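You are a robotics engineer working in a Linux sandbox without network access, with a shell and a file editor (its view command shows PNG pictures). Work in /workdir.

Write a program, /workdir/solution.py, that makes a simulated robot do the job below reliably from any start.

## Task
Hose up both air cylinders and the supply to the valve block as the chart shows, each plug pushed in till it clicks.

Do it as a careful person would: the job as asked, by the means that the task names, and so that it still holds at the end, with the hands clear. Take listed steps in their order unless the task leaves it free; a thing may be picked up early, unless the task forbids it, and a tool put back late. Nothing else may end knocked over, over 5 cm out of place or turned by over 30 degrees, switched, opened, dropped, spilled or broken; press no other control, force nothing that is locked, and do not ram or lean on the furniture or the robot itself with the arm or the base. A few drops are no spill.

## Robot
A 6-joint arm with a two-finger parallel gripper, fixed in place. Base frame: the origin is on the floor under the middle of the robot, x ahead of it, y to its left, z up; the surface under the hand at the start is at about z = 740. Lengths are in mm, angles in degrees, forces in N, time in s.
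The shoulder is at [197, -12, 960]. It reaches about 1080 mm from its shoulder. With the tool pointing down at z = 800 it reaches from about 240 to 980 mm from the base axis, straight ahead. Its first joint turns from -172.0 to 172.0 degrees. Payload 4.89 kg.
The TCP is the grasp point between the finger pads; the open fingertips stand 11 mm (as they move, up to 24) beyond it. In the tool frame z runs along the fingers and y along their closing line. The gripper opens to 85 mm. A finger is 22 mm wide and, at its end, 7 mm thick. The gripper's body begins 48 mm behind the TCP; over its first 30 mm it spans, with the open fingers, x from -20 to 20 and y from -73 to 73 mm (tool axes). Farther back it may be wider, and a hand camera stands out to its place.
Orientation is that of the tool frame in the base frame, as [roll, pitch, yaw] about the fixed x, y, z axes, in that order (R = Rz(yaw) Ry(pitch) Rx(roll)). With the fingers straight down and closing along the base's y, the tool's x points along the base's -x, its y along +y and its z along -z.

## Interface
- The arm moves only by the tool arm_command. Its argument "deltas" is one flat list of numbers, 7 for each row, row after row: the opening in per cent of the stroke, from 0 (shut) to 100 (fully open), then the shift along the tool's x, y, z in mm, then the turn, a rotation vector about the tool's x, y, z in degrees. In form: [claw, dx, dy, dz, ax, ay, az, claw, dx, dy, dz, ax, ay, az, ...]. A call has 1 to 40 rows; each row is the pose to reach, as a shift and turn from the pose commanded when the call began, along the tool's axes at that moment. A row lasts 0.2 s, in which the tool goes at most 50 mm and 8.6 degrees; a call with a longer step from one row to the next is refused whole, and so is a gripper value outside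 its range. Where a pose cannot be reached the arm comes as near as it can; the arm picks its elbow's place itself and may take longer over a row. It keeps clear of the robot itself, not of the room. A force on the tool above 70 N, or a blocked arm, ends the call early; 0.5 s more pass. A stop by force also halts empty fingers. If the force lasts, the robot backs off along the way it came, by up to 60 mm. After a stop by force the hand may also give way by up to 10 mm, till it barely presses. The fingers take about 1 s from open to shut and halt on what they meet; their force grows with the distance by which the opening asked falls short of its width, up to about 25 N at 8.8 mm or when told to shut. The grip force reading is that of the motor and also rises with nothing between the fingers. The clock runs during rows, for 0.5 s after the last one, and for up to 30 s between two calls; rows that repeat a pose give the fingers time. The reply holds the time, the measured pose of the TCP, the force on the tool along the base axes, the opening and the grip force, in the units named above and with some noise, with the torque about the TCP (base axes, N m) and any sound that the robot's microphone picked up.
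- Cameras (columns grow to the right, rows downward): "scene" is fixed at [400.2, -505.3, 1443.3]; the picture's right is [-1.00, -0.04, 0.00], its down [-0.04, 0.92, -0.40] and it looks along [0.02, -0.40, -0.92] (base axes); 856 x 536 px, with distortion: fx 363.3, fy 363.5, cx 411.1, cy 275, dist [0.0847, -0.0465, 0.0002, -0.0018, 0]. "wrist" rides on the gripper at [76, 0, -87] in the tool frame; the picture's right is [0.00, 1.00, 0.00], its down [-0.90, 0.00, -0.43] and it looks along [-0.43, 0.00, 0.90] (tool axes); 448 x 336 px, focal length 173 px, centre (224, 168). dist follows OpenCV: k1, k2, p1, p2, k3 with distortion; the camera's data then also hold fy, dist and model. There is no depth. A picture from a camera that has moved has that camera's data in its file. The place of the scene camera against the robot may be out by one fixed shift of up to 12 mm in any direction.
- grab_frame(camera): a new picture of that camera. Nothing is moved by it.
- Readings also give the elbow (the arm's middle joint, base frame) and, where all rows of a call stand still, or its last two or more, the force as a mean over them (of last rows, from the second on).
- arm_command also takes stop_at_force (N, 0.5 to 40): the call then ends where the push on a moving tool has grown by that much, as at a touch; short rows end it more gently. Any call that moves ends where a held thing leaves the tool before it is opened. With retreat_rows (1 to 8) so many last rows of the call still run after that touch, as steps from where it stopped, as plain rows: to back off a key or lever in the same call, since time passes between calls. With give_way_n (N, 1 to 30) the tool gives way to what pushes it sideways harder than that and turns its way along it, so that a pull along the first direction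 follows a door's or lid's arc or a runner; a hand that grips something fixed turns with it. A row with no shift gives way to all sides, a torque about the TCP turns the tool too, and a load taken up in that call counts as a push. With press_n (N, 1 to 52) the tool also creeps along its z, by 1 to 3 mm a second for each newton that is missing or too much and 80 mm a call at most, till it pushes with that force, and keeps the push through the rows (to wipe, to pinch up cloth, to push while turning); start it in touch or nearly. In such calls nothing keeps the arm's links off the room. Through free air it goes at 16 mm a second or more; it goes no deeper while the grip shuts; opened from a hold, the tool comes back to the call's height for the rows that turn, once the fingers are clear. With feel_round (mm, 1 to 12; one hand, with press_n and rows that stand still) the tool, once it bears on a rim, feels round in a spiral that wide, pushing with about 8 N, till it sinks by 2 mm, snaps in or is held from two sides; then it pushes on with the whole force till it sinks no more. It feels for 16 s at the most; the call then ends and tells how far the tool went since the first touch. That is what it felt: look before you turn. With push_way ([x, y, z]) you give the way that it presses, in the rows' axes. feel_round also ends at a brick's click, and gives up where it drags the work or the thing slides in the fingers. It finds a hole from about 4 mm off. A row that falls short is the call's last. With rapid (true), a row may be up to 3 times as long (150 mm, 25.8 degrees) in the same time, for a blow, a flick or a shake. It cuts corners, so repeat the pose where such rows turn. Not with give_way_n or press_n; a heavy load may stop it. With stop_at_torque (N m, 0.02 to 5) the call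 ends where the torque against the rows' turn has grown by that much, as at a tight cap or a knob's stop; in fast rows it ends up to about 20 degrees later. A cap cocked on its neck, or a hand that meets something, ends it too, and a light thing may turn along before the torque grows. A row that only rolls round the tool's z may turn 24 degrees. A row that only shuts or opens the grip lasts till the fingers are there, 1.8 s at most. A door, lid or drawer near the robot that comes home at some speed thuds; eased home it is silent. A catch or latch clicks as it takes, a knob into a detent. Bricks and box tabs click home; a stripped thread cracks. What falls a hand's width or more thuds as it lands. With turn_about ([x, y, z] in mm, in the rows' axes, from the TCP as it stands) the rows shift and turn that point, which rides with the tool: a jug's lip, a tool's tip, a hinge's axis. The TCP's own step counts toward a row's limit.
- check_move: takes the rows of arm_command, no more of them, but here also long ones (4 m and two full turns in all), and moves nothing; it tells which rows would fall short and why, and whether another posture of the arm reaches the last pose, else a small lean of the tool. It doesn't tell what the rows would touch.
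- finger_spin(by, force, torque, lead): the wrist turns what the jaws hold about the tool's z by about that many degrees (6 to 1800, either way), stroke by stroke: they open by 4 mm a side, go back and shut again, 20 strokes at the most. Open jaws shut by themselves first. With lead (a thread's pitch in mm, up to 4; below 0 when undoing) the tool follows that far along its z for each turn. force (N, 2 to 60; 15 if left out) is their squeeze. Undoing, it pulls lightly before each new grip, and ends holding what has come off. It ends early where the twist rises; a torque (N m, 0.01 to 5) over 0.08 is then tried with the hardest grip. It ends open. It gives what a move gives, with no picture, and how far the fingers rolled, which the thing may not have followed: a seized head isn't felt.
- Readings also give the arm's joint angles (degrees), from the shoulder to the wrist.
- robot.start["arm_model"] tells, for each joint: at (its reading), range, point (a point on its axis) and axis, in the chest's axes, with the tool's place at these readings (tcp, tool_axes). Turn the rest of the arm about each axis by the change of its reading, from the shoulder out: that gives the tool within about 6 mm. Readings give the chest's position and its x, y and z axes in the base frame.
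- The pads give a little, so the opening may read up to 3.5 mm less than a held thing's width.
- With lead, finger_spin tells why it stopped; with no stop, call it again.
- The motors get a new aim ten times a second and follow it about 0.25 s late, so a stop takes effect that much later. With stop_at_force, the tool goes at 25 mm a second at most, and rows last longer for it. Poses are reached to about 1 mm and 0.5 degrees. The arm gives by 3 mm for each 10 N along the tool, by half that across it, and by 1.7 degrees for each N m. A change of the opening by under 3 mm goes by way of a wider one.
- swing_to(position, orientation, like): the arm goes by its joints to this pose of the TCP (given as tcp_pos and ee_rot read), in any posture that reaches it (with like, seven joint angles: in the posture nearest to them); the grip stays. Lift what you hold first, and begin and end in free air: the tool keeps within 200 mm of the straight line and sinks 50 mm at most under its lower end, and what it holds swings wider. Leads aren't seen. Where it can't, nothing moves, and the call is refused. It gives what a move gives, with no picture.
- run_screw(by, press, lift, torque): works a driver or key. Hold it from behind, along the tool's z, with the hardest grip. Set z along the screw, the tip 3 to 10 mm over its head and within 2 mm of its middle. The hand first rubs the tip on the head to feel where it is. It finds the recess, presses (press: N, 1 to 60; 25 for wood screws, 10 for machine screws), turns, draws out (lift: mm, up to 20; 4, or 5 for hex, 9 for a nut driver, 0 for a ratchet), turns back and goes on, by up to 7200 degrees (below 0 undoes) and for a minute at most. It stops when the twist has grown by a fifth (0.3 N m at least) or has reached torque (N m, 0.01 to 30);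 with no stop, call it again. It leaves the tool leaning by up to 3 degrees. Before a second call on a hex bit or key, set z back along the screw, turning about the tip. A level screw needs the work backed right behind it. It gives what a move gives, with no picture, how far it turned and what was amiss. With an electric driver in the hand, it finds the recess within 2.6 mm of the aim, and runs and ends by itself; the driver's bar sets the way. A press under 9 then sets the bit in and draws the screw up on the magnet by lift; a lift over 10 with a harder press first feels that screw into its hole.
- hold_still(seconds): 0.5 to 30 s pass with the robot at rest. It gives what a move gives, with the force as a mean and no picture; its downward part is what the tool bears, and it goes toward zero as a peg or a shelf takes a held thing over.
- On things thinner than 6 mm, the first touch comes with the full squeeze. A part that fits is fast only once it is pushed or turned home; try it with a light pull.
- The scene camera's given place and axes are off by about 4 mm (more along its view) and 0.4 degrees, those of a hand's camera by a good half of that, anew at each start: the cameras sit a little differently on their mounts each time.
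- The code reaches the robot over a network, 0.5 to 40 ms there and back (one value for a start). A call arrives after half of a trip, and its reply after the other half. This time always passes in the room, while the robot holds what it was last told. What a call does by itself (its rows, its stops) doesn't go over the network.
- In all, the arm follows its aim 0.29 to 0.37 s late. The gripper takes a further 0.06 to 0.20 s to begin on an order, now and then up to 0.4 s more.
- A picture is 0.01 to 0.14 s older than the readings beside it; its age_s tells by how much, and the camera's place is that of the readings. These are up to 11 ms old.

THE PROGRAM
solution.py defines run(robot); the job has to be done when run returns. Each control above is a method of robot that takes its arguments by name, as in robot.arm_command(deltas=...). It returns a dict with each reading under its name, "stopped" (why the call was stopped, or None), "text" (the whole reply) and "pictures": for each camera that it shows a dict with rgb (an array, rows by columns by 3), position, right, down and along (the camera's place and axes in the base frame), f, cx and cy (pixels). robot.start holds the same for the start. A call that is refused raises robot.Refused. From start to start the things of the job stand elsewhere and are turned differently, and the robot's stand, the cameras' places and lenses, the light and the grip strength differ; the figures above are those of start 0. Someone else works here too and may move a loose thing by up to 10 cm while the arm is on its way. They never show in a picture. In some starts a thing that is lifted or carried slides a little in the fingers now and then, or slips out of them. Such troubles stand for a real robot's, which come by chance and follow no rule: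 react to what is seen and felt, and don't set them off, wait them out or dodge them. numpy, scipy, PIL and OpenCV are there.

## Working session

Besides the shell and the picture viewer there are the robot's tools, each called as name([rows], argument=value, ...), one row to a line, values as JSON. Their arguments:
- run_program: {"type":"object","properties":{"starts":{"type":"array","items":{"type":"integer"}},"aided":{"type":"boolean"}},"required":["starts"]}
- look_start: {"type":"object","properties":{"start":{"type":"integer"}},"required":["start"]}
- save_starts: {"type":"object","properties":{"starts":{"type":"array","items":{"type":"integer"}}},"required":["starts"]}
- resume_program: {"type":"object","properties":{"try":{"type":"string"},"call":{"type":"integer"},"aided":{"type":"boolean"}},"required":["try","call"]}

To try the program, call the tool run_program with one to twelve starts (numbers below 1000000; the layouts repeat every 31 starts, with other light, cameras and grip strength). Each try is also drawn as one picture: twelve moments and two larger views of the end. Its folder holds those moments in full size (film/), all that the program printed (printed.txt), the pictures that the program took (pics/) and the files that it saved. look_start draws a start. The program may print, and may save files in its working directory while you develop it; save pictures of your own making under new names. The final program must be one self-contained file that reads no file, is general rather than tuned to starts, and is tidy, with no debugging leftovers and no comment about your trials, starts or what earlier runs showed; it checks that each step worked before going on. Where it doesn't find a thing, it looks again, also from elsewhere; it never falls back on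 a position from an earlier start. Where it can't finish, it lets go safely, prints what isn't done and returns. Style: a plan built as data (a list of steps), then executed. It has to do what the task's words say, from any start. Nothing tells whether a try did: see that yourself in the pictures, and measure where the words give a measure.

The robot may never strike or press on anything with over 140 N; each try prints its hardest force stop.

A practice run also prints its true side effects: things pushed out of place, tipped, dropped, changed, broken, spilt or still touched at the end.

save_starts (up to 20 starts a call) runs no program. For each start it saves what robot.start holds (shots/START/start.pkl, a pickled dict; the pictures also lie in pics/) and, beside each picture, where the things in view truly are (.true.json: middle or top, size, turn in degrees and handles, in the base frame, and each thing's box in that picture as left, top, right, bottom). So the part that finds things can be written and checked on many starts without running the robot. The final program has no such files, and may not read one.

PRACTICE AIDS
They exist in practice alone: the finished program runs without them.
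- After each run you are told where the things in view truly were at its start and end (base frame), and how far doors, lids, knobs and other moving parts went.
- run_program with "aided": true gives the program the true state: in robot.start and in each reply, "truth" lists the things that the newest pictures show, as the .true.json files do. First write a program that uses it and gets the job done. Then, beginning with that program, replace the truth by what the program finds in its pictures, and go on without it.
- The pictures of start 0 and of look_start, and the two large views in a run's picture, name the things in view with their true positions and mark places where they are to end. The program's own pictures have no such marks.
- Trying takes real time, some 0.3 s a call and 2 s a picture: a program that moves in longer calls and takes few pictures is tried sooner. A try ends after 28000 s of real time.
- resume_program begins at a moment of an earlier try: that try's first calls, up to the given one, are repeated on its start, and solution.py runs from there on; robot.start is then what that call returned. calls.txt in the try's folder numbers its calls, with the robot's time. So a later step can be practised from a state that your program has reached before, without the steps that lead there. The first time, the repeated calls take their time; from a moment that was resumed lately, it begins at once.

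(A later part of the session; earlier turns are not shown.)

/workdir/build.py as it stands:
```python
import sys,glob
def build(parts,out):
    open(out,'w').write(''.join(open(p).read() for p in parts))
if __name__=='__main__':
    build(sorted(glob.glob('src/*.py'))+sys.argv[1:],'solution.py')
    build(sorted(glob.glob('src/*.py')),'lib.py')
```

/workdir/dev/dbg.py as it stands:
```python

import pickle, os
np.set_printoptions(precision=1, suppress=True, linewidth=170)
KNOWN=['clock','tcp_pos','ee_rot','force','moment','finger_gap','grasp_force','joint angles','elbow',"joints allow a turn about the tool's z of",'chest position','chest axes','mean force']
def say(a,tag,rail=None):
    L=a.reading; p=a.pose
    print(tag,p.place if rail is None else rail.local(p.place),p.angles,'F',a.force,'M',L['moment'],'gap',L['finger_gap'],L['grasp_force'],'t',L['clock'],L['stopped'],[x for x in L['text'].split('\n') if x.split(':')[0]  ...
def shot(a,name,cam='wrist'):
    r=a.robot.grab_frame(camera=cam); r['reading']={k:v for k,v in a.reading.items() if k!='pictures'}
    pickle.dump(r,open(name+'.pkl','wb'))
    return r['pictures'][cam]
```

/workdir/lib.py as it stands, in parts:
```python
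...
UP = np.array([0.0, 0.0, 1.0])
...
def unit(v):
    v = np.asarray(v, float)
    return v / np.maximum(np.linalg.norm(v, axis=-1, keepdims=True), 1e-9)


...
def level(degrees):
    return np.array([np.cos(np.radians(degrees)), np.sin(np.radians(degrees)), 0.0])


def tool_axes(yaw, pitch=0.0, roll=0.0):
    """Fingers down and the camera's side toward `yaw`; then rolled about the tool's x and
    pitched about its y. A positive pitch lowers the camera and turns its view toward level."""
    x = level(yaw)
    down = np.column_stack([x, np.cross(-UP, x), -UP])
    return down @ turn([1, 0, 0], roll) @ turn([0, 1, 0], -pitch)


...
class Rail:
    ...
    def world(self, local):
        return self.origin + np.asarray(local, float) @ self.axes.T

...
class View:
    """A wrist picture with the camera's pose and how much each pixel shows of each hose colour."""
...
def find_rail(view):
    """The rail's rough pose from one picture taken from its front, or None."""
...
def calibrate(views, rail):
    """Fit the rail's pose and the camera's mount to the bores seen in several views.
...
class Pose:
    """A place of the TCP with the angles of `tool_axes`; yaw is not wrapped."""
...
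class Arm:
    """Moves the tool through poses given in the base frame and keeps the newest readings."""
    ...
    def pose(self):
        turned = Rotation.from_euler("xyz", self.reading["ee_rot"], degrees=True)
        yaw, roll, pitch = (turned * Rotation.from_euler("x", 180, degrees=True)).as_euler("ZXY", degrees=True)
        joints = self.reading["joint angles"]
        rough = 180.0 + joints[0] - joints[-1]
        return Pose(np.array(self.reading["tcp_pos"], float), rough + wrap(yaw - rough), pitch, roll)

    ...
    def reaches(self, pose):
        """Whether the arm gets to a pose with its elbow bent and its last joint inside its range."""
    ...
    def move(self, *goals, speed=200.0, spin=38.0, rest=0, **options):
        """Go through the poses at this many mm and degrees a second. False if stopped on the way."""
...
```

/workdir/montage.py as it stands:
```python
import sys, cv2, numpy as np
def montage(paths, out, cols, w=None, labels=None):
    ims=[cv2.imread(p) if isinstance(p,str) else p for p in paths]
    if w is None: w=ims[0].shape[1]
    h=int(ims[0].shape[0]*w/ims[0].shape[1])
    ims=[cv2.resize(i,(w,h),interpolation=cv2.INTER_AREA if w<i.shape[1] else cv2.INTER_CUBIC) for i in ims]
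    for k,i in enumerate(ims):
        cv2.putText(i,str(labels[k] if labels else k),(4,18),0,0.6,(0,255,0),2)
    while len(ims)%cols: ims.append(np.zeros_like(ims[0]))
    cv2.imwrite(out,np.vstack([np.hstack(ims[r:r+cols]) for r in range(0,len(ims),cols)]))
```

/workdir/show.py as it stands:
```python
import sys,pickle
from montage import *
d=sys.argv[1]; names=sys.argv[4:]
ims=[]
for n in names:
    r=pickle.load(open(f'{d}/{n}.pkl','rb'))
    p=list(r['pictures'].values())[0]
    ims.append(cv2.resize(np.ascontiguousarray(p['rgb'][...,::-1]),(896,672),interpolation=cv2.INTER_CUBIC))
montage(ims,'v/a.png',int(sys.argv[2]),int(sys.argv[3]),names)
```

```bash
cd /workdir; d=$(ls -d runs/*_start10 | tail -1); cut -c1-260 $d/printed.txt | head -42; python3 show.py $d 4 490 c0 c1 c2 c3 c4 c5 c6 p0 p1 p2 p3 s
```

```text
Rail(origin=array([ 402.6, -579.3,  787. ]), yaw=np.float64(-0.5630253320441815))
True
v [-169.8   73.8   72.8] [89.5 25.1 -0.1] F [-0.6 -0.6 -0.1] M [0.01, 0.0, 0.02] gap 85.2 0.1 t 6.4 None []
True
v [-59.1  60.2  60.6] [29.4  9.9  0.3] F [0.3 0.  0.1] M [-0.02, -0.02, -0.03] gap 85.2 0.0 t 9.3 None []
True
v [-1.2 49.7 56. ] [89.3  0.4  0. ] F [0.4 0.2 0.2] M [0.0, -0.01, 0.02] gap 85.2 0.0 t 12.2 None []
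True
v [61.6 61.  60.2] [149.3   9.9  -0.2] F [ 0.4  0.5 -0.3] M [-0.01, 0.0, 0.03] gap 85.2 0.1 t 15.1 None []
True
v [-0.2 89.5 61.5] [89.9 35.1  0. ] F [-0.5  0.2  0.2] M [-0.02, -0.02, -0.03] gap 85.2 0.2 t 18.0 None []
True
v [187.7  72.9  73.7] [89.  25.1  0. ] F [1.1 0.1 0.1] M [0.0, -0.03, -0.02] gap 85.2 0.1 t 20.0 None []
True
v [302.4  69.4  74.7] [114.4  20.1  -0.1] F [0.4 0.2 0. ] M [-0.03, 0.02, -0.01] gap 85.2 0.1 t 21.9 None []
Rail(origin=array([ 400.6, -576.9,  786.7]), yaw=np.float64(-0.007613455915226698)) [-2.79, 0.53, 2.53, 0.09, 0.04, 0.08] 22 0.08280601033091547 0.2573949164441887
dict_keys(['stopped', 'text', 'clock', 'tcp_pos', 'ee_rot', 'force', 'mean force', 'moment', 'finger_gap', 'grasp_force', 'joint angles', 'elbow', "joints allow a turn about the tool's z of", 'chest position', 'chest axes', 'pictures'])
grasp [ 490.4 -489.   764.6] [-5.3  0.   0.1] F [ 0.2 -0.5 -0.2] M [0.03, -0.01, 0.02] gap 28.4 0.1 t 30.5 None []
shut [ 490.4 -489.   764.6] [-5.3  0.   0.1] F [ 0.   0.1 -0. ] M [0.02, -0.02, 0.01] gap 14.7 40.9 t 31.9 None []
pre [67.8 41.5 18.3] [90.   0.  -0.2] F [ 0.4 -0.3 -0.1] M [0.0, 0.03, -0.03] gap 14.7 41.4 t 40.2 None []
in [67.7 40.3 18. ] [90.   0.  -0.2] F [-0.3  0.3 -0.4] M [0.0, 0.03, -0.01] gap 14.7 40.4 t 41.5 None []
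in [68.6 39.4 18.3] [90.   0.  -0.2] F [-0.1 -0.4 -0.3] M [-0.03, 0.03, -0.01] gap 14.7 40.6 t 42.7 None []
in [67.8 38.2 18.2] [90.   0.  -0.2] F [ 0.3 -0.1 -0.5] M [0.0, -0.02, 0.02] gap 14.7 40.8 t 43.9 None []
in [67.9 36.1 17.9] [90.   0.  -0.2] F [ 0.4  0.1 -0.2] M [0.0, -0.02, 0.0] gap 14.7 40.6 t 45.1 None []
in [67.9 34.5 17.5] [90.   0.  -0.2] F [ 0.1 -0.1 -0.2] M [-0.02, 0.02, -0.06] gap 14.7 40.4 t 46.4 None []
in [67.2 33.6 17.4] [90.1  0.  -0.3] F [ 1.5  0.9 -0.8] M [0.02, -0.03, 0.07] gap 14.7 40.8 t 47.6 None []
in [67.4 32.1 17.5] [90.  -0.2 -0.2] F [ 0.5  2.4 -2.6] M [0.1, -0.02, 0.0] gap 14.7 40.2 t 48.8 None []
in [67.2 31.2 17.3] [90.1 -0.1 -0.3] F [ 2.1  4.5 -0.6] M [0.07, -0.01, 0.07] gap 14.7 40.5 t 50.0 None []
in [67.4 29.7 17.3] [90.  -0.2 -0.2] F [ 0.5  3.5 -2.8] M [0.13, -0.02, 0.01] gap 14.7 40.4 t 51.3 None []
in [67.5 27.9 17.4] [90.1 -0.1 -0.3] F [ 2.   3.3 -1.4] M [0.06, -0.07, 0.05] gap 14.7 41.3 t 52.5 None []
in [67.3 27.  17.4] [90.  -0.3 -0.2] F [ 0.1  4.7 -2. ] M [0.17, -0.01, 0.0] gap 14.7 41.0 t 53.7 None []
in [67.4 26.1 17.6] [90.  -0.4 -0.2] F [-0.1  6.8 -1.6] M [0.16, 0.0, -0.03] gap 14.7 41.1 t 54.9 None []
in [67.4 25.6 17.6] [90.  -0.5 -0.1] F [ 0.   8.8 -1.2] M [0.18, 0.02, -0.01] gap 14.7 41.0 t 56.1 None []
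in [67.3 24.7 17.7] [90.2 -0.6 -0.2] F [ 1.8 12.1 -0.2] M [0.17, -0.04, 0.06] gap 14.7 41.0 t 57.4 None []
in [67.4 22.7 17.4] [90.  -0.4 -0.2] F [ 0.2 10.2  1. ] M [0.08, 0.0, -0.01] gap 14.7 40.5 t 58.6 None []
in [67.2 20.4 17.5] [90.  -0.4 -0.1] F [-0.7 10.2  1.2] M [0.12, 0.03, 0.03] gap 14.7 41.0 t 59.8 None ['heard: snap']
in [67.2 20.3 17.6] [90.  -0.6 -0.1] F [-1.1 15.6  0.6] M [0.16, 0.04, -0.05] gap 14.7 41.1 t 61.0 None []
in [67.2 20.3 17.6] [90.  -0.6 -0.1] F [-1.3 16.1  1. ] M [0.13, 0.01, -0.02] gap 14.7 40.8 t 62.2 None []
in [67.4 20.1 17.5] [89.9 -0.8  0.1] F [-4.4 22.3  3.5] M [0.27, 0.07, -0.08] gap 14.7 40.4 t 63.5 None []
in [67.3 20.  17.5] [90. -1.  0.] F [-2.7 24.8  2.5] M [0.28, 0.07, -0.08] gap 14.7 40.5 t 64.7 None []
out [67.2 20.  17.4] [90.1 -0.8 -0.1] F [ 0.3 17.2  0.3] M [0.33, -0.06, -0.02] gap 14.7 40.7 t 66.0 None []
out [67.2 20.1 17.3] [90.1 -0.7  0. ] F [ 0.3 10.  -0.8] M [0.22, -0.01, -0.03] gap 14.7 40.9 t 67.2 None []
```

View /workdir/v/a.png

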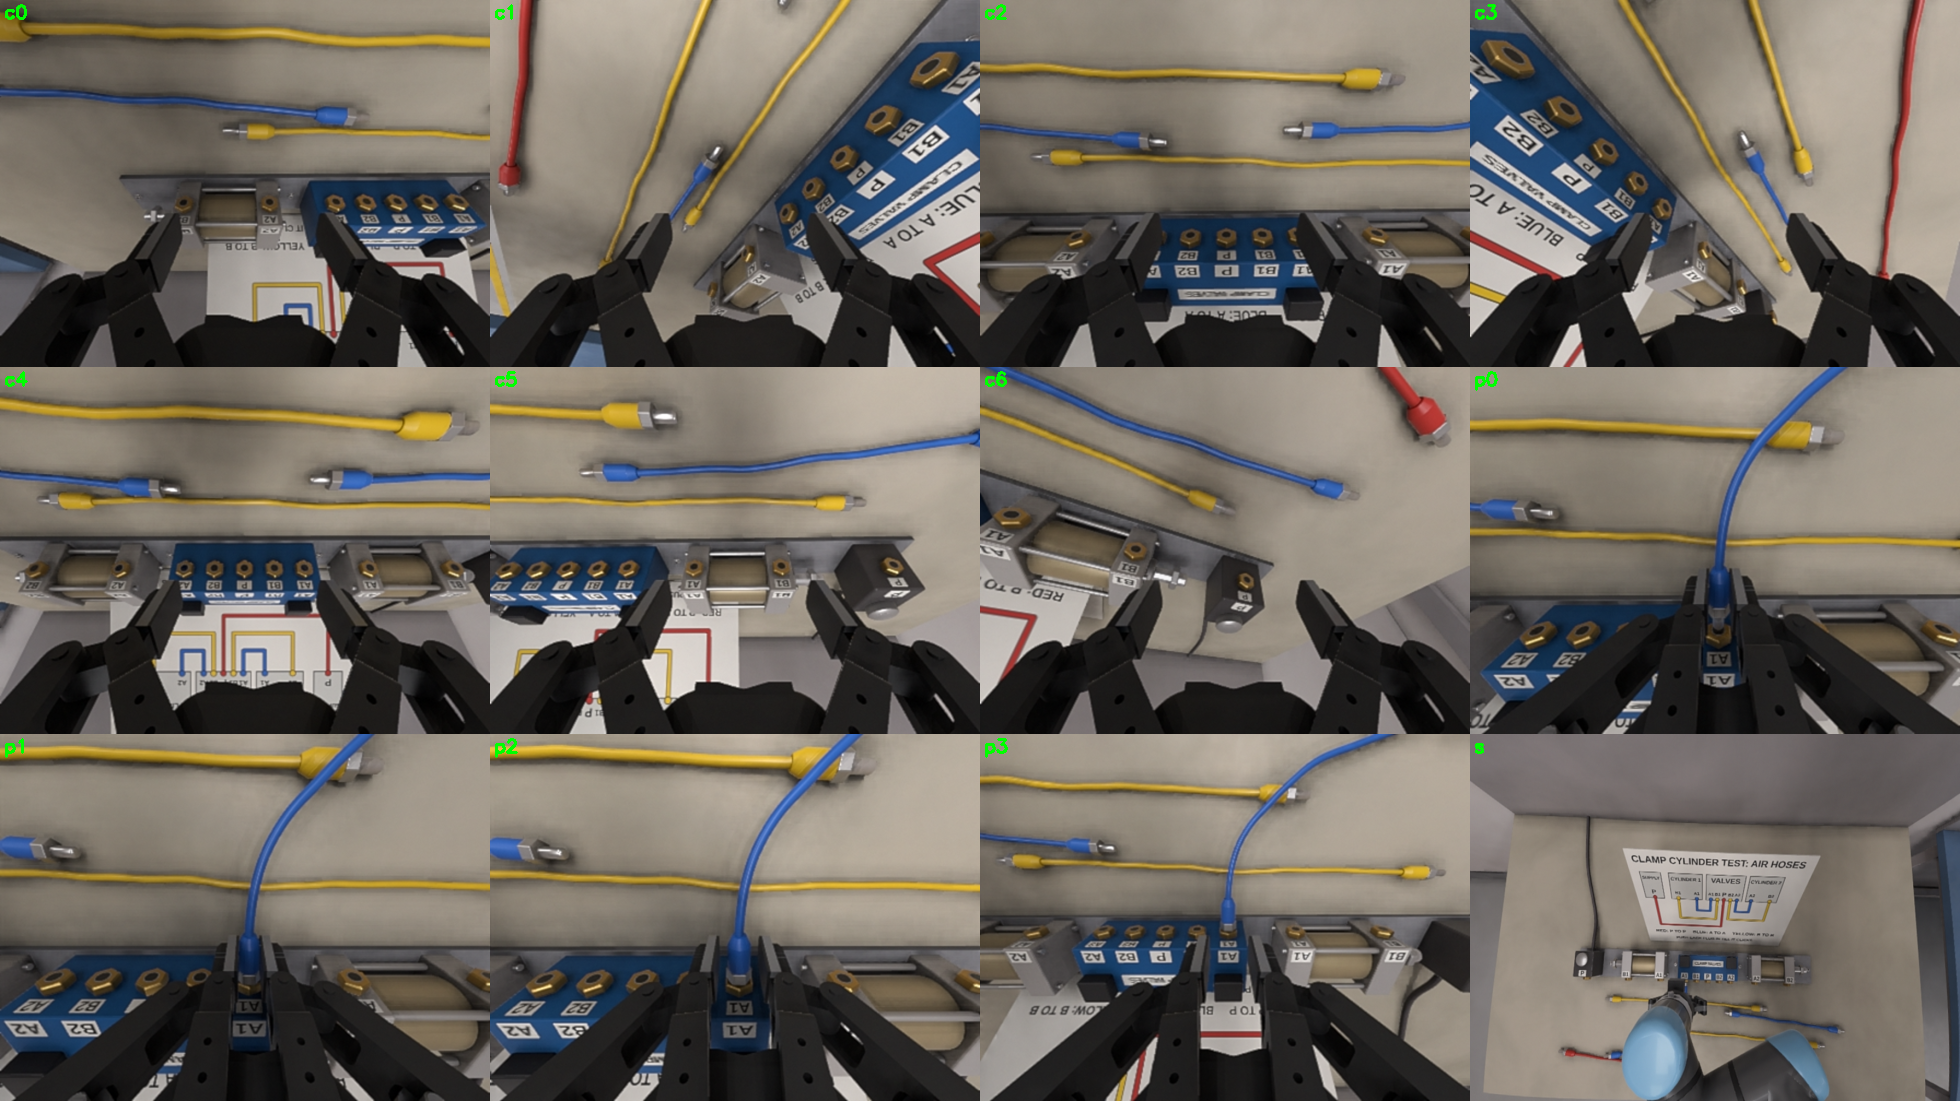

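```bash
cd /workdir
cat >> src/d_arm.py <<'E'
    def within_reach(self, pose):
        """A pose to look from: this one, leaned outward and drawn in as far as the arm needs."""
        outward = unit((pose.place - self.hub) * [1, 1, 0])
        side = np.sign(np.cross(level(pose.yaw), -UP) @ outward)
        for k in range(30):
            leaned = Pose(pose.place - outward * 4 * k, pose.yaw, pose.pitch, pose.roll + side * min(2 * k, 24))
            if self.reaches(leaned):
                return leaned
        return pose

E
cat > dev/x3.py <<'E'
def run(robot):
    a=Arm(robot); m=np.zeros(6)
    a.move(Pose(np.array([450,-400,1080.]),90),rest=1); v=View(shot(a,'a0'),85,m)
    rail=find_rail(v); V=[]
    for i,(p,yaw,pitch) in enumerate([((-170,75,75),90,25),((-60,60,60),35,10),((0,50,55),90,0),((60,60,60),145,10),((0,90,60),90,35),((190,75,75),90,25),((300,70,75),115,20)]):
        g=a.within_reach(Pose(rail.world(p),yaw+rail.yaw,pitch)); a.move(g,rest=2); print(g,a.pose.place-g.place,a.reading['joint angles'])
        V.append(View(shot(a,'c%d'%i),85,m,v.white))
    rail,m,e=calibrate(V,rail); print('CAL',rail,m.round(2).tolist(),len(e),np.median(e),e.max())
    pickle.dump((rail.origin,rail.yaw,m,v.white),open('cal.pkl','wb'))
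    for i,p in enumerate([(330,15,145),(20,15,145),(-300,15,145),(-330,155,145),(-110,155,145),(110,155,145),(330,155,145)]):
        g=a.within_reach(Pose(rail.world(p),90+rail.yaw)); a.move(g,rest=2); print(g,a.pose.place-g.place,a.reading['joint angles']); shot(a,'v%d'%i)
E
python3 build.py dev/dbg.py dev/x3.py; python3 - <<'E'
from lib import *
import pickle
class R: start=pickle.load(open('shots/0/start.pkl','rb'))
a=Arm(R)
print(a.pose, tool_axes(90,0,20)[:,2],tool_axes(90,20,0)[:,2])
for roll in (-20,0,20):
  for pitch in (0,20):
    print(roll,pitch,max(x for x in range(500,1200,5) if a.reaches(Pose(np.array([x,-540,805.]),90,pitch,roll))))
print([y for y in range(-120,400,10) if a.reaches(Pose(np.array([700,-420,765.]),y))][::36])
E
```

```text
Pose(place=array([ 149.9, -494. , 1073.2]), yaw=np.float64(179.99999999999997), pitch=np.float64(0.0), roll=np.float64(-1.2722218725854067e-14)) [-3.42020143e-01  2.09426937e-17 -9.39692621e-01] [-2.09426937e-17 -3.42020143e-01 -9.39692621e-01]
-20 0 865
-20 20 910
0 0 785
0 20 840
20 0 695
20 20 765
[-30]
```

```bash
cd /workdir; sed -i 's/side = np.sign(np.cross(level(pose.yaw), -UP) @ outward)/side = np.sign(np.cross(UP, level(pose.yaw)) @ outward)/' src/d_arm.py; python3 build.py dev/dbg.py dev/x3.py; python3 - <<'E'
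from lib import *
import pickle
class R: start=pickle.load(open('shots/0/start.pkl','rb'))
a=Arm(R)
print(a.within_reach(Pose(np.array([930,-515,932.]),90)))
for roll in (-10,-20,-30,-40,-50):
    print(roll,[max(x for x in range(500,1200,5) if a.reaches(Pose(np.array([x,-540,805.]),90,pitch,roll))) for pitch in (0,10,20,30)])
E
```

```text
Pose(place=array([ 888.69775649, -490.54341231,  932.        ]), yaw=90, pitch=0.0, roll=np.float64(-24.0))
-10 [825, 855, 875, 890]
-20 [865, 890, 910, 920]
-30 [900, 925, 935, 940]
-40 [930, 945, 955, 960]
-50 [945, 960, 970, 970]
```

run_program(starts=[0,1,3,15,18,19,23,25,30])

```text
start 0: the program ran to its end; ended at 37 s after 30 calls; force stops 0; side effects: none; picture: runs/008_start0/film.png
truly, at the start (base frame, mm): red air hose middle [568.0, -346.0, 743.0]; red hose plug middle [883.0, -350.0, 747.0], turned 1.0 degrees; red hose plug middle [253.0, -342.0, 747.0], turned 1.0 degrees; yellow air hose middle [605.0, -377.0, 744.0]; yellow hose plug middle [834.0, -387.0, 747.0], turned 0.0 degrees; yellow hose plug middle [375.0, -366.0, 747.0], turned 0.0 degrees; yellow air hose middle [492.0, -470.0, 744.0]; yellow hose plug middle [717.0, -438.0, 747.0], turned 4.0 degrees; yellow hose plug middle [284.0, -559.0, 747.0], turned 43.0 degrees; blue air hose middle [699.0, -534.0, 744.0]; blue hose plug middle [859.0, -518.0, 747.0], turned 5.0 degrees; blue hose plug middle [540.0, -549.0, 747.0], turned 5.0 degrees; blue air hose middle [230.0, -596.0, 798.0]; blue hose plug middle [336.0, -688.0, 760.0], turned -22.0 degrees; blue hose plug middle [117.0, -501.0, 752.0], turned -76.0 degrees
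truly, at the end (base frame, mm): red air hose middle [568.0, -346.0, 743.0]; red hose plug middle [883.0, -350.0, 747.0], turned 1.0 degrees; red hose plug middle [253.0, -342.0, 747.0], turned 1.0 degrees; yellow air hose middle [605.0, -377.0, 744.0]; yellow hose plug middle [834.0, -387.0, 747.0], turned 0.0 degrees; yellow hose plug middle [375.0, -366.0, 747.0], turned 0.0 degrees; yellow air hose middle [492.0, -470.0, 744.0]; yellow hose plug middle [717.0, -438.0, 747.0], turned 4.0 degrees; yellow hose plug middle [284.0, -559.0, 747.0], turned 43.0 degrees; blue air hose middle [699.0, -534.0, 744.0]; blue hose plug middle [859.0, -518.0, 747.0], turned 5.0 degrees; blue hose plug middle [540.0, -549.0, 747.0], turned 5.0 degrees; blue air hose middle [230.0, -596.0, 798.0]; blue hose plug middle [336.0, -688.0, 760.0], turned -22.0 degrees; blue hose plug middle [117.0, -501.0, 752.0], turned -76.0 degrees
5, roll=np.float64(0.0)) [ 2.9 -1.5  0.5] [-72.5, 20.4, 0.0, 123.5, 167.8, 96.6, 15.0]
Pose(place=array([ 439.5, -521.7,  847. ]), yaw=np.float64(35.82811317711998), pitch=10, roll=np.float64(0.0)) [-0.6  0.1  1. ] [-62.2, 31.4, 0.0, 96.3, 129.4, 100.1, 81.8]
Pose(place=array([ 499.7, -530.8,  842. ]), yaw=np.float64(90.82811317711999), pitch=0, roll=np.float64(0.0)) [-0.5 -0.9 -0.8] [-61.8, 36.2, 0.0, 87.8, 124.1, 89.6, 27.8]
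Pose(place=array([ 559.5, -519.9,  847. ]), yaw=np.float64(145.82811317711997), pitch=10, roll=np.float64(0.0)) [-0.1 -0.6 -0.8] [-58.1, 36.5, 0.0, 89.8, 135.5, 86.4, -23.7]
Pose(place=array([ 499.1, -490.8,  847. ]), yaw=np.float64(90.82811317711999), pitch=35, roll=np.float64(0.0)) [0.9 1.3 0.6] [-52.6, 32.9, 0.0, 111.9, 174.3, 109.7, 31.3]
Pose(place=array([ 689.3, -503.1,  862. ]), yaw=np.float64(90.82811317711999), pitch=25, roll=np.float64(0.0)) [ 0.2 -1.2 -1.9] [-43.0, 46.0, 0.0, 75.8, 139.6, 107.9, 43.5]
Pose(place=array([ 799.4, -506.5,  862. ]), yaw=np.float64(115.82811317711999), pitch=20, roll=np.float64(0.0)) [-2.8 -1.4  1.3] [-41.1, 55.9, 0.0, 55.0, 129.3, 97.7, 22.0]
CAL Rail(origin=array([ 499.1, -577.2,  787.6]), yaw=np.float64(-0.00025893887356888905)) [-0.74, -1.51, 3.02, -0.0, 0.03, 0.26] 15 0.0873923321116946 0.22861804055262688
Pose(place=array([ 806.5, -545.7,  932.6]), yaw=np.float64(89.99974106112643), pitch=0.0, roll=np.float64(-14.0)) [2.4 2.3 0.8] [-47.0, 63.2, 0.0, 26.8, 99.2, 79.9, 43.5]
Pose(place=array([ 519.1, -562.2,  932.6]), yaw=np.float64(89.99974106112643), pitch=0.0, roll=np.float64(0.0)) [ 0.4  1.  -2.2] [-61.4, 34.9, 0.0, 75.5, 111.0, 89.8, 28.6]
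Pose(place=array([ 199.1, -562.2,  932.6]), yaw=np.float64(89.99974106112643), pitch=0.0, roll=np.float64(0.0)) [-0.7 -1.2  0.9] [-89.5, 16.8, 0.0, 102.4, 119.1, 90.0, 0.4]
Pose(place=array([ 169.1, -422.2,  932.6]), yaw=np.float64(89.99974106112643), pitch=0.0, roll=np.float64(0.0)) [2.3 3.3 0.3] [-93.1, -2.5, 0.0, 124.8, 122.2, 90.0, -3.2]
Pose(place=array([ 389.1, -422.2,  932.6]), yaw=np.float64(89.99974106112643), pitch=0.0, roll=np.float64(0.0)) [ 0.1 -1.7 -3.4] [-66.6, 11.7, 0.0, 109.8, 121.3, 90.1, 23.9]
Pose(place=array([ 609.1, -422.2,  932.6]), yaw=np.float64(89.99974106112643), pitch=0.0, roll=np.float64(0.0)) [ 0.6 -3.8  1.7] [-48.9, 31.2, 0.0, 80.9, 111.9, 90.1, 41.1]
Pose(place=array([ 829.1, -422.2,  932.6]), yaw=np.float64(89.99974106112643), pitch=0.0, roll=np.float64(0.0)) [-2.3  4.1 -2. ] [-37.5, 60.8, 0.0, 28.5, 89.2, 89.9, 52.5]

start 1: the program ran to its end; ended at 37 s after 30 calls; force stops 0; side effects: none; picture: runs/008_start1/film.png
truly, at the start (base frame, mm): red air hose middle [472.0, -425.0, 745.0]; red hose plug middle [772.0, -512.0, 748.0], turned 153.0 degrees; red hose plug middle [162.0, -375.0, 747.0], turned -9.0 degrees; yellow air hose middle [619.0, -468.0, 744.0]; yellow hose plug middle [849.0, -476.0, 747.0], turned 2.0 degrees; yellow hose plug middle [392.0, -438.0, 747.0], turned -10.0 degrees; yellow air hose middle [401.0, -455.0, 744.0]; yellow hose plug middle [625.0, -504.0, 747.0], turned -19.0 degrees; yellow hose plug middle [174.0, -420.0, 747.0], turned -7.0 degrees; blue air hose middle [683.0, -597.0, 744.0]; blue hose plug middle [843.0, -603.0, 747.0], turned -3.0 degrees; blue hose plug middle [523.0, -590.0, 747.0], turned -3.0 degrees; blue air hose middle [377.0, -530.0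, 744.0]; blue hose plug middle [537.0, -540.0, 747.0], turned -4.0 degrees; blue hose plug middle [218.0, -521.0, 747.0], turned -4.0 degrees
truly, at the end (base frame, mm): red air hose middle [472.0, -425.0, 745.0]; red hose plug middle [772.0, -512.0, 748.0], turned 153.0 degrees; red hose plug middle [162.0, -375.0, 747.0], turned -9.0 degrees; yellow air hose middle [619.0, -468.0, 744.0]; yellow hose plug middle [849.0, -476.0, 747.0], turned 2.0 degrees; yellow hose plug middle [392.0, -438.0, 747.0], turned -10.0 degrees; yellow air hose middle [401.0, -455.0, 744.0]; yellow hose plug middle [625.0, -504.0, 747.0], turned -19.0 degrees; yellow hose plug middle [174.0, -420.0, 747.0], turned -7.0 degrees; blue air hose middle [683.0, -597.0, 744.0]; blue hose plug middle [843.0, -603.0, 747.0], turned -3.0 degrees; blue hose plug middle [523.0, -590.0, 747.0], turned -3.0 degrees; blue air hose middle [377.0, -530.0, 744.0]; blue hose plug middle [537.0, -540.0, 747.0], turned -4.0 degrees; blue hose plug middle [218.0, -521.0, 747.0], turned -4.0 degrees
166), pitch=25, roll=np.float64(0.0)) [ 0.  -0.3 -0.3] [-73.9, 24.3, 0.0, 117.4, 165.8, 96.8, 14.6]
Pose(place=array([ 439.9, -568.9,  847. ]), yaw=np.float64(34.95989296089166), pitch=10, roll=np.float64(0.0)) [0.2 0.3 0.1] [-64.1, 35.8, 0.0, 88.7, 125.8, 99.7, 81.0]
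Pose(place=array([ 499.9, -578.9,  842. ]), yaw=np.float64(89.95989296089166), pitch=0, roll=np.float64(0.0)) [-0.1  0.6 -0.1] [-63.3, 40.6, 0.0, 79.7, 120.2, 90.1, 26.6]
Pose(place=array([ 559.9, -568.9,  847. ]), yaw=np.float64(144.95989296089166), pitch=10, roll=np.float64(0.0)) [ 0.1 -1.5  0.5] [-60.3, 40.6, 0.0, 82.4, 132.5, 85.9, -24.6]
Pose(place=array([ 500. , -538.9,  847. ]), yaw=np.float64(89.95989296089166), pitch=35, roll=np.float64(0.0)) [-0.1  0.8 -0.8] [-55.3, 36.1, 0.0, 105.8, 171.7, 108.9, 29.4]
Pose(place=array([ 690., -554.,  862.]), yaw=np.float64(89.95989296089166), pitch=25, roll=np.float64(0.0)) [-0.1 -0.7  0.2] [-45.7, 49.6, 0.0, 68.7, 136.8, 107.1, 41.6]
Pose(place=array([ 799.9, -559.1,  862. ]), yaw=np.float64(114.95989296089166), pitch=20, roll=np.float64(0.0)) [-0.4  0.1  0.2] [-43.5, 61.3, 0.0, 44.4, 124.1, 97.2, 20.5]
CAL Rail(origin=array([ 499.6, -627.3,  787.3]), yaw=np.float64(-0.005595802236003486)) [-0.65, 0.07, -5.82, 0.11, -0.08, -0.25] 11 0.054087046023604646 0.15887987567155912
Pose(place=array([ 798.3, -587.4,  932.3]), yaw=np.float64(89.994404197764), pitch=0.0, roll=np.float64(-20.0)) [-0.3  0.5 -0. ] [-50.6, 63.2, 0.0, 29.1, 105.5, 74.8, 40.8]
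Pose(place=array([ 519.6, -612.3,  932.3]), yaw=np.float64(89.994404197764), pitch=0.0, roll=np.float64(0.0)) [ 1.8 -0.8 -0.8] [-63.1, 41.0, 0.0, 64.8, 105.6, 89.9, 26.9]
Pose(place=array([ 199.6, -612.3,  932.3]), yaw=np.float64(89.994404197764), pitch=0.0, roll=np.float64(0.0)) [-2.   1.5 -0.2] [-89.7, 22.6, 0.0, 94.4, 116.8, 89.9, 0.3]
Pose(place=array([ 169.6, -472.3,  932.3]), yaw=np.float64(89.994404197764), pitch=0.0, roll=np.float64(0.0)) [0.7 1.  0.5] [-92.9, 4.5, 0.0, 117.8, 122.4, 90.0, -2.9]
Pose(place=array([ 389.6, -472.3,  932.3]), yaw=np.float64(89.994404197764), pitch=0.0, roll=np.float64(0.0)) [ 1.5 -0.3 -1.1] [-68.4, 16.5, 0.0, 103.2, 119.8, 90.1, 21.6]
Pose(place=array([ 609.6, -472.3,  932.3]), yaw=np.float64(89.994404197764), pitch=0.0, roll=np.float64(0.0)) [-1.8 -1.  -0.7] [-51.5, 34.9, 0.0, 75.2, 110.2, 90.1, 38.5]
Pose(place=array([ 822.8, -468.2,  932.3]), yaw=np.float64(89.994404197764), pitch=0.0, roll=np.float64(-4.0)) [-0.2 -0.7  1.1] [-41.0, 63.4, 0.0, 23.7, 89.9, 87.2, 49.2]

start 3: the program ran to its end; ended at 38 s after 30 calls; force stops 0; side effects: none; picture: runs/008_start3/film.png
truly, at the start (base frame, mm): red air hose middle [632.0, -405.0, 743.0]; red hose plug middle [946.0, -426.0, 747.0], turned -2.0 degrees; red hose plug middle [317.0, -383.0, 747.0], turned -2.0 degrees; yellow air hose middle [569.0, -482.0, 747.0]; yellow hose plug middle [794.0, -440.0, 748.0], turned 98.0 degrees; yellow hose plug middle [356.0, -564.0, 748.0], turned -63.0 degrees; yellow air hose middle [450.0, -460.0, 746.0]; yellow hose plug middle [673.0, -438.0, 748.0], turned 85.0 degrees; yellow hose plug middle [250.0, -560.0, 748.0], turned -54.0 degrees; blue air hose middle [661.0, -509.0, 745.0]; blue hose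 plug middle [820.0, -494.0, 749.0], turned 104.0 degrees; blue hose plug middle [501.0, -521.0, 749.0], turned -96.0 degrees; blue air hose middle [308.0, -499.0, 744.0]; blue hose plug middle [466.0, -526.0, 748.0], turned 39.0 degrees; blue hose plug middle [149.0, -487.0, 747.0], turned -4.0 degrees
truly, at the end (base frame, mm): red air hose middle [632.0, -405.0, 743.0]; red hose plug middle [946.0, -426.0, 747.0], turned -2.0 degrees; red hose plug middle [317.0, -383.0, 747.0], turned -2.0 degrees; yellow air hose middle [569.0, -482.0, 747.0]; yellow hose plug middle [794.0, -440.0, 748.0], turned 98.0 degrees; yellow hose plug middle [356.0, -564.0, 748.0], turned -63.0 degrees; yellow air hose middle [450.0, -460.0, 746.0]; yellow hose plug middle [673.0, -438.0, 748.0], turned 85.0 degrees; blue air hose middle [661.0, -509.0, 745.0]; blue hose plug middle [820.0, -494.0, 749.0], turned 104.0 degrees; blue hose plug middle [501.0, -521.0, 749.0], turned -96.0 degrees; blue air hose middle [308.0, -499.0, 744.0]; blue hose plug middle [466.0, -526.0, 748.0], turned 39.0 degrees
, roll=np.float64(0.0)) [-0.4  1.5 -2.4] [-66.5, 22.6, 0.0, 120.3, 166.0, 99.4, 21.0]
Pose(place=array([ 490.2, -515.6,  847. ]), yaw=np.float64(35.265088620277226), pitch=10, roll=np.float64(0.0)) [ 2.1 -0.7  1.9] [-57.8, 34.8, 0.0, 89.9, 125.2, 100.2, 86.7]
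Pose(place=array([ 550.3, -525.3,  842. ]), yaw=np.float64(90.26508862027723), pitch=0, roll=np.float64(0.0)) [-1.2 -0.6  0.3] [-57.8, 39.5, 0.0, 81.9, 121.6, 90.1, 31.9]
Pose(place=array([ 610.2, -515. ,  847. ]), yaw=np.float64(145.26508862027723), pitch=10, roll=np.float64(0.0)) [ 0.8  0.7 -1. ] [-54.4, 40.2, 0.0, 83.3, 132.8, 86.7, -19.2]
Pose(place=array([ 550.1, -485.3,  847. ]), yaw=np.float64(90.26508862027723), pitch=35, roll=np.float64(0.0)) [0.4 0.4 0.7] [-48.1, 36.0, 0.0, 105.1, 168.7, 112.5, 35.9]
Pose(place=array([ 740.2, -499.4,  862. ]), yaw=np.float64(90.26508862027723), pitch=25, roll=np.float64(0.0)) [-0.4  0.4  0.1] [-40.1, 50.9, 0.0, 65.6, 133.0, 108.7, 47.0]
Pose(place=array([ 850.2, -503.9,  862. ]), yaw=np.float64(115.26508862027723), pitch=20, roll=np.float64(0.0)) [-1.  -2.2  0.4] [-38.6, 63.6, 0.0, 39.9, 122.0, 98.8, 24.4]
CAL Rail(origin=array([ 550.4, -576.4,  787.5]), yaw=np.float64(0.008514159010857449)) [-0.25, 0.81, -1.59, -0.08, 0.24, 0.2] 14 0.10600165930543326 0.1892639035160517
Pose(place=array([ 847.4, -538.7,  932.5]), yaw=np.float64(90.00851415901086), pitch=0.0, roll=np.float64(-20.0)) [ 0.5  1.  -0.9] [-46.0, 65.8, 0.0, 24.2, 104.2, 75.9, 46.2]
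Pose(place=array([ 570.4, -561.4,  932.5]), yaw=np.float64(90.00851415901086), pitch=0.0, roll=np.float64(0.0)) [ 0.5 -2.  -0. ] [-58.0, 39.9, 0.0, 66.6, 106.6, 89.9, 31.8]
Pose(place=array([ 250.4, -561.4,  932.5]), yaw=np.float64(90.00851415901086), pitch=0.0, roll=np.float64(0.0)) [-0.4  0.6  2.4] [-84.4, 18.1, 0.0, 100.4, 118.5, 89.9, 5.3]
Pose(place=array([ 220.4, -421.4,  932.5]), yaw=np.float64(90.00851415901086), pitch=0.0, roll=np.float64(0.0)) [-1.  -0.9 -1.5] [-86.4, 0.4, 0.0, 122.3, 122.4, 90.3, 3.9]
Pose(place=array([ 440.4, -421.4,  932.5]), yaw=np.float64(90.00851415901086), pitch=0.0, roll=np.float64(0.0)) [1.1 1.7 1.7] [-61.4, 15.0, 0.0, 104.7, 119.9, 90.0, 28.4]
Pose(place=array([ 660.4, -421.4,  932.5]), yaw=np.float64(90.00851415901086), pitch=0.0, roll=np.float64(0.0)) [ 0.2  1.  -0.1] [-45.5, 36.1, 0.0, 73.2, 109.4, 90.0, 44.3]
Pose(place=array([ 866.2, -414. ,  932.5]), yaw=np.float64(90.00851415901086), pitch=0.0, roll=np.float64(-8.0)) [-0.2 -0.3  0.7] [-37.0, 62.1, 0.0, 27.5, 95.8, 85.2, 53.5]

start 15: the program ran to its end; ended at 38 s after 30 calls; force stops 0; side effects: none; picture: runs/008_start15/film.png
truly, at the start (base frame, mm): red air hose middle [700.0, -287.0, 743.0]; red hose plug middle [1014.0, -268.0, 747.0], turned 6.0 degrees; red hose plug middle [385.0, -306.0, 747.0], turned 5.0 degrees; yellow air hose middle [575.0, -458.0, 745.0]; yellow hose plug middle [804.0, -462.0, 747.0], turned 5.0 degrees; yellow hose plug middle [350.0, -420.0, 748.0], turned 164.0 degrees; yellow air hose middle [603.0, -356.0, 744.0]; yellow hose plug middle [833.0, -367.0, 747.0], turned 3.0 degrees; yellow hose plug middle [374.0, -344.0, 747.0], turned 0.0 degrees; blue air hose middle [860.0, -473.0, 744.0]; blue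 hose plug middle [1018.0, -446.0, 747.0], turned 5.0 degrees; blue hose plug middle [702.0, -501.0, 747.0], turned 11.0 degrees; blue air hose middle [323.0, -464.0, 744.0]; blue hose plug middle [468.0, -397.0, 747.0], turned 25.0 degrees; blue hose plug middle [171.0, -513.0, 747.0], turned 11.0 degrees
truly, at the end (base frame, mm): red air hose middle [700.0, -287.0, 743.0]; red hose plug middle [1014.0, -268.0, 747.0], turned 6.0 degrees; red hose plug middle [385.0, -306.0, 747.0], turned 5.0 degrees; yellow air hose middle [575.0, -458.0, 745.0]; yellow hose plug middle [804.0, -462.0, 747.0], turned 5.0 degrees; yellow hose plug middle [350.0, -420.0, 748.0], turned 164.0 degrees; yellow air hose middle [603.0, -356.0, 744.0]; yellow hose plug middle [833.0, -367.0, 747.0], turned 3.0 degrees; yellow hose plug middle [374.0, -344.0, 747.0], turned 0.0 degrees; blue air hose middle [860.0, -473.0, 744.0]; blue hose plug middle [1018.0, -446.0, 747.0], turned 5.0 degrees; blue hose plug middle [702.0, -501.0, 747.0], turned 11.0 degrees; blue air hose middle [323.0, -464.0, 744.0]; blue hose plug middle [468.0, -397.0, 747.0], turned 25.0 degrees; blue hose plug middle [171.0, -513.0, 747.0], turned 11.0 degrees
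25, roll=np.float64(0.0)) [2.4 2.7 0.9] [-57.6, 22.3, 0.0, 119.6, 163.5, 103.3, 30.5]
Pose(place=array([ 545.8, -469.5,  847. ]), yaw=np.float64(34.20416338616801), pitch=10, roll=np.float64(0.0)) [-1.  -0.4 -2.5] [-52.0, 35.7, 0.0, 88.5, 123.4, 99.8, 93.9]
Pose(place=array([ 605.7, -480.3,  842. ]), yaw=np.float64(89.204163386168), pitch=0, roll=np.float64(0.0)) [-1.1 -1.1  0.9] [-52.1, 40.6, 0.0, 79.7, 120.2, 90.0, 39.0]
Pose(place=array([ 665.8, -471.1,  847. ]), yaw=np.float64(144.204163386168), pitch=10, roll=np.float64(0.0)) [ 1.3 -0.3 -0.7] [-48.6, 41.9, 0.0, 80.3, 132.0, 87.7, -12.9]
Pose(place=array([ 606.3, -440.3,  847. ]), yaw=np.float64(89.204163386168), pitch=35, roll=np.float64(0.0)) [-0.1  1.8  1.3] [-41.0, 37.4, 0.0, 100.8, 162.4, 116.1, 44.0]
Pose(place=array([ 796. , -457.9,  862. ]), yaw=np.float64(89.204163386168), pitch=25, roll=np.float64(0.0)) [-1.6  0.5  1.8] [-35.2, 54.6, 0.0, 57.8, 127.4, 110.5, 53.0]
Pose(place=array([ 902.4, -462.5,  862. ]), yaw=np.float64(114.204163386168), pitch=20, roll=np.float64(-2.0)) [ 1.2 -0.3 -1.1] [-34.6, 70.0, 0.0, 27.0, 114.9, 98.4, 30.3]
CAL Rail(origin=array([ 599.9, -527.5,  786.7]), yaw=np.float64(0.029840972354891925)) [0.93, 0.86, 2.93, -0.01, -0.09, -0.08] 20 0.07835677998273834 0.2847567855180312
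Pose(place=array([ 888.5, -488. ,  931.7]), yaw=np.float64(90.02984097235489), pitch=0.0, roll=np.float64(-24.0)) [-0.5 -1.   0.8] [-42.6, 63.6, 0.0, 30.3, 112.5, 74.1, 49.7]
Pose(place=array([ 619.9, -512.5,  931.7]), yaw=np.float64(90.02984097235489), pitch=0.0, roll=np.float64(0.0)) [ 0.5 -0.2  1.8] [-52.7, 39.9, 0.0, 66.4, 106.1, 89.9, 37.3]
Pose(place=array([ 299.9, -512.7,  931.7]), yaw=np.float64(90.02984097235489), pitch=0.0, roll=np.float64(0.0)) [-1.7  0.9 -2.5] [-78.8, 15.0, 0.0, 105.6, 120.9, 90.0, 11.2]
Pose(place=array([ 269.8, -372.7,  931.7]), yaw=np.float64(90.02984097235489), pitch=0.0, roll=np.float64(0.0)) [-1.5  1.   1.8] [-79.1, -3.8, 0.0, 125.9, 122.2, 90.0, 10.9]
Pose(place=array([ 489.8, -372.6,  931.7]), yaw=np.float64(90.02984097235489), pitch=0.0, roll=np.float64(0.0)) [-1.  -0.1 -3.7] [-54.6, 15.6, 0.0, 105.0, 120.6, 90.0, 35.4]
Pose(place=array([ 709.8, -372.5,  931.7]), yaw=np.float64(90.02984097235489), pitch=0.0, roll=np.float64(0.0)) [ 1.2 -0.  -0. ] [-40.1, 38.5, 0.0, 69.2, 107.7, 90.0, 50.0]
Pose(place=array([ 907.7, -362.9,  931.7]), yaw=np.float64(90.02984097235489), pitch=0.0, roll=np.float64(-12.0)) [ 2.8 -2.2  1.5] [-33.4, 63.1, 0.0, 26.9, 99.9, 83.0, 57.3]

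start 18: the program ran to its end; ended at 38 s after 30 calls; force stops 0; side effects: none; picture: runs/008_start18/film.png
truly, at the start (base frame, mm): red air hose middle [362.0, -356.0, 743.0]; red hose plug middle [673.0, -389.0, 747.0], turned 9.0 degrees; red hose plug middle [50.0, -329.0, 747.0], turned 5.0 degrees; yellow air hose middle [510.0, -327.0, 746.0]; yellow hose plug middle [735.0, -351.0, 747.0], turned -108.0 degrees; yellow hose plug middle [289.0, -372.0, 748.0], turned 116.0 degrees; yellow air hose middle [398.0, -429.0, 744.0]; yellow hose plug middle [621.0, -486.0, 747.0], turned -8.0 degrees; yellow hose plug middle [176.0, -371.0, 747.0], turned -13.0 degrees; blue air hose middle [677.0, -429.0, 744.0]; blue hose plug middle [836.0, -415.0, 747.0], turned 7.0 degrees; blue hose plug middle [517.0, -436.0, 747.0], turned -1.0 degrees; blue air hose middle [286.0, -373.0, 750.0]; blue hose plug middle [441.0, -395.0, 748.0], turned -90.0 degrees; blue hose plug middle [150.0, -296.0, 748.0], turned 53.0 degrees
truly, at the end (base frame, mm): red air hose middle [362.0, -356.0, 743.0]; red hose plug middle [673.0, -389.0, 747.0], turned 9.0 degrees; red hose plug middle [50.0, -329.0, 747.0], turned 5.0 degrees; yellow air hose middle [510.0, -327.0, 746.0]; yellow hose plug middle [735.0, -351.0, 747.0], turned -108.0 degrees; yellow hose plug middle [289.0, -372.0, 748.0], turned 116.0 degrees; yellow air hose middle [398.0, -429.0, 744.0]; yellow hose plug middle [621.0, -486.0, 747.0], turned -8.0 degrees; yellow hose plug middle [176.0, -371.0, 747.0], turned -13.0 degrees; blue air hose middle [677.0, -429.0, 744.0]; blue hose plug middle [836.0, -415.0, 747.0], turned 7.0 degrees; blue hose plug middle [517.0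, -436.0, 747.0], turned -1.0 degrees; blue air hose middle [286.0, -373.0, 750.0]; blue hose plug middle [441.0, -395.0, 748.0], turned -90.0 degrees; blue hose plug middle [150.0, -296.0, 748.0], turned 53.0 degrees
oll=np.float64(0.0)) [0.  0.3 2.6] [-75.7, 12.7, 0.0, 135.2, 172.1, 96.6, 14.2]
Pose(place=array([ 393.7, -468. ,  847. ]), yaw=np.float64(33.822383652472354), pitch=10, roll=np.float64(0.0)) [ 0.3 -0.4 -0.6] [-63.7, 24.2, 0.0, 108.3, 133.6, 100.1, 82.1]
Pose(place=array([ 453.5, -479.2,  842. ]), yaw=np.float64(88.82238365247235), pitch=0, roll=np.float64(0.0)) [ 0.1  0.2 -0.3] [-63.1, 28.6, 0.0, 101.0, 129.5, 89.9, 28.1]
Pose(place=array([ 513.7, -470.4,  847. ]), yaw=np.float64(143.82238365247235), pitch=10, roll=np.float64(0.0)) [-0.1 -0.6 -0.2] [-59.5, 29.1, 0.0, 102.9, 141.5, 85.8, -22.9]
Pose(place=array([ 454.3, -439.2,  847. ]), yaw=np.float64(88.82238365247235), pitch=35, roll=np.float64(0.0)) [-0.2  0.3  0.7] [-52.7, 27.5, 0.0, 122.7, 179.1, 110.9, 32.9]
Pose(place=array([ 644. , -458.1,  862. ]), yaw=np.float64(88.82238365247235), pitch=25, roll=np.float64(0.0)) [ 0.1 -1.3 -0.8] [-42.6, 39.0, 0.0, 88.5, 144.4, 108.6, 45.9]
Pose(place=array([ 753.9, -465.4,  862. ]), yaw=np.float64(113.82238365247235), pitch=20, roll=np.float64(0.0)) [ 0.   2.  -1.5] [-40.5, 47.9, 0.0, 70.8, 136.7, 98.4, 24.2]
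CAL Rail(origin=array([ 450.4, -526.2,  787.3]), yaw=np.float64(-0.021400579550916017)) [-1.34, 2.32, 1.0, 0.18, 0.15, -0.04] 13 0.08145703708922981 0.12203789068720063
Pose(place=array([ 777.2, -509. ,  932.3]), yaw=np.float64(89.97859942044909), pitch=0.0, roll=np.float64(-2.0)) [-0.4  0.2  1.9] [-44.5, 60.4, 0.0, 29.1, 91.0, 88.6, 45.4]
Pose(place=array([ 470.4, -511.2,  932.3]), yaw=np.float64(89.97859942044909), pitch=0.0, roll=np.float64(0.0)) [-0.5 -0.8  0.1] [-63.1, 26.1, 0.0, 89.2, 115.3, 89.9, 26.9]
Pose(place=array([ 150.4, -511.1,  932.3]), yaw=np.float64(89.97859942044909), pitch=0.0, roll=np.float64(0.0)) [0.4 1.  0.9] [-94.9, 8.9, 0.0, 112.6, 121.5, 89.9, -4.9]
Pose(place=array([ 120.5, -371.1,  932.3]), yaw=np.float64(89.97859942044909), pitch=0.0, roll=np.float64(0.0)) [ 0.3 -0.6 -0.1] [-101.6, -11.4, 0.0, 132.5, 121.1, 89.9, -11.6]
Pose(place=array([ 340.5, -371.2,  932.3]), yaw=np.float64(89.97859942044909), pitch=0.0, roll=np.float64(0.0)) [-0.5  0.2 -2.5] [-69.5, 2.2, 0.0, 120.6, 122.8, 90.3, 20.6]
Pose(place=array([ 560.5, -371.2,  932.3]), yaw=np.float64(89.97859942044909), pitch=0.0, roll=np.float64(0.0)) [0.2 0.2 1.5] [-48.9, 22.0, 0.0, 95.0, 117.0, 90.1, 41.2]
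Pose(place=array([ 780.5, -371.3,  932.3]), yaw=np.float64(89.97859942044909), pitch=0.0, roll=np.float64(0.0)) [ 0.9  0.4 -0.3] [-36.7, 47.8, 0.0, 52.7, 100.5, 90.1, 53.5]

start 19: the program ran to its end; ended at 37 s after 30 calls; force stops 0; side effects: none; picture: runs/008_start19/film.png
truly, at the start (base frame, mm): red air hose middle [680.0, -421.0, 743.0]; red hose plug middle [990.0, -371.0, 747.0], turned 7.0 degrees; red hose plug middle [374.0, -491.0, 747.0], turned 27.0 degrees; yellow air hose middle [664.0, -375.0, 744.0]; yellow hose plug middle [892.0, -355.0, 747.0], turned 3.0 degrees; yellow hose plug middle [438.0, -419.0, 747.0], turned 16.0 degrees; yellow air hose middle [444.0, -366.0, 746.0]; yellow hose plug middle [668.0, -409.0, 748.0], turned 163.0 degrees; yellow hose plug middle [217.0, -375.0, 747.0], turned 18.0 degrees; blue air hose middle [712.0, -447.0, 747.0]; blue hose plug middle [862.0, -501.0, 747.0], turned -27.0 degrees; blue hose plug middle [556.0, -410.0, 748.0], turned 171.0 degrees; blue air hose middle [433.0, -440.0, 747.0]; blue hose plug middle [586.0, -484.0, 748.0], turned 160.0 degrees; blue hose plug middle [275.0, -414.0, 747.0], turned -2.0 degrees
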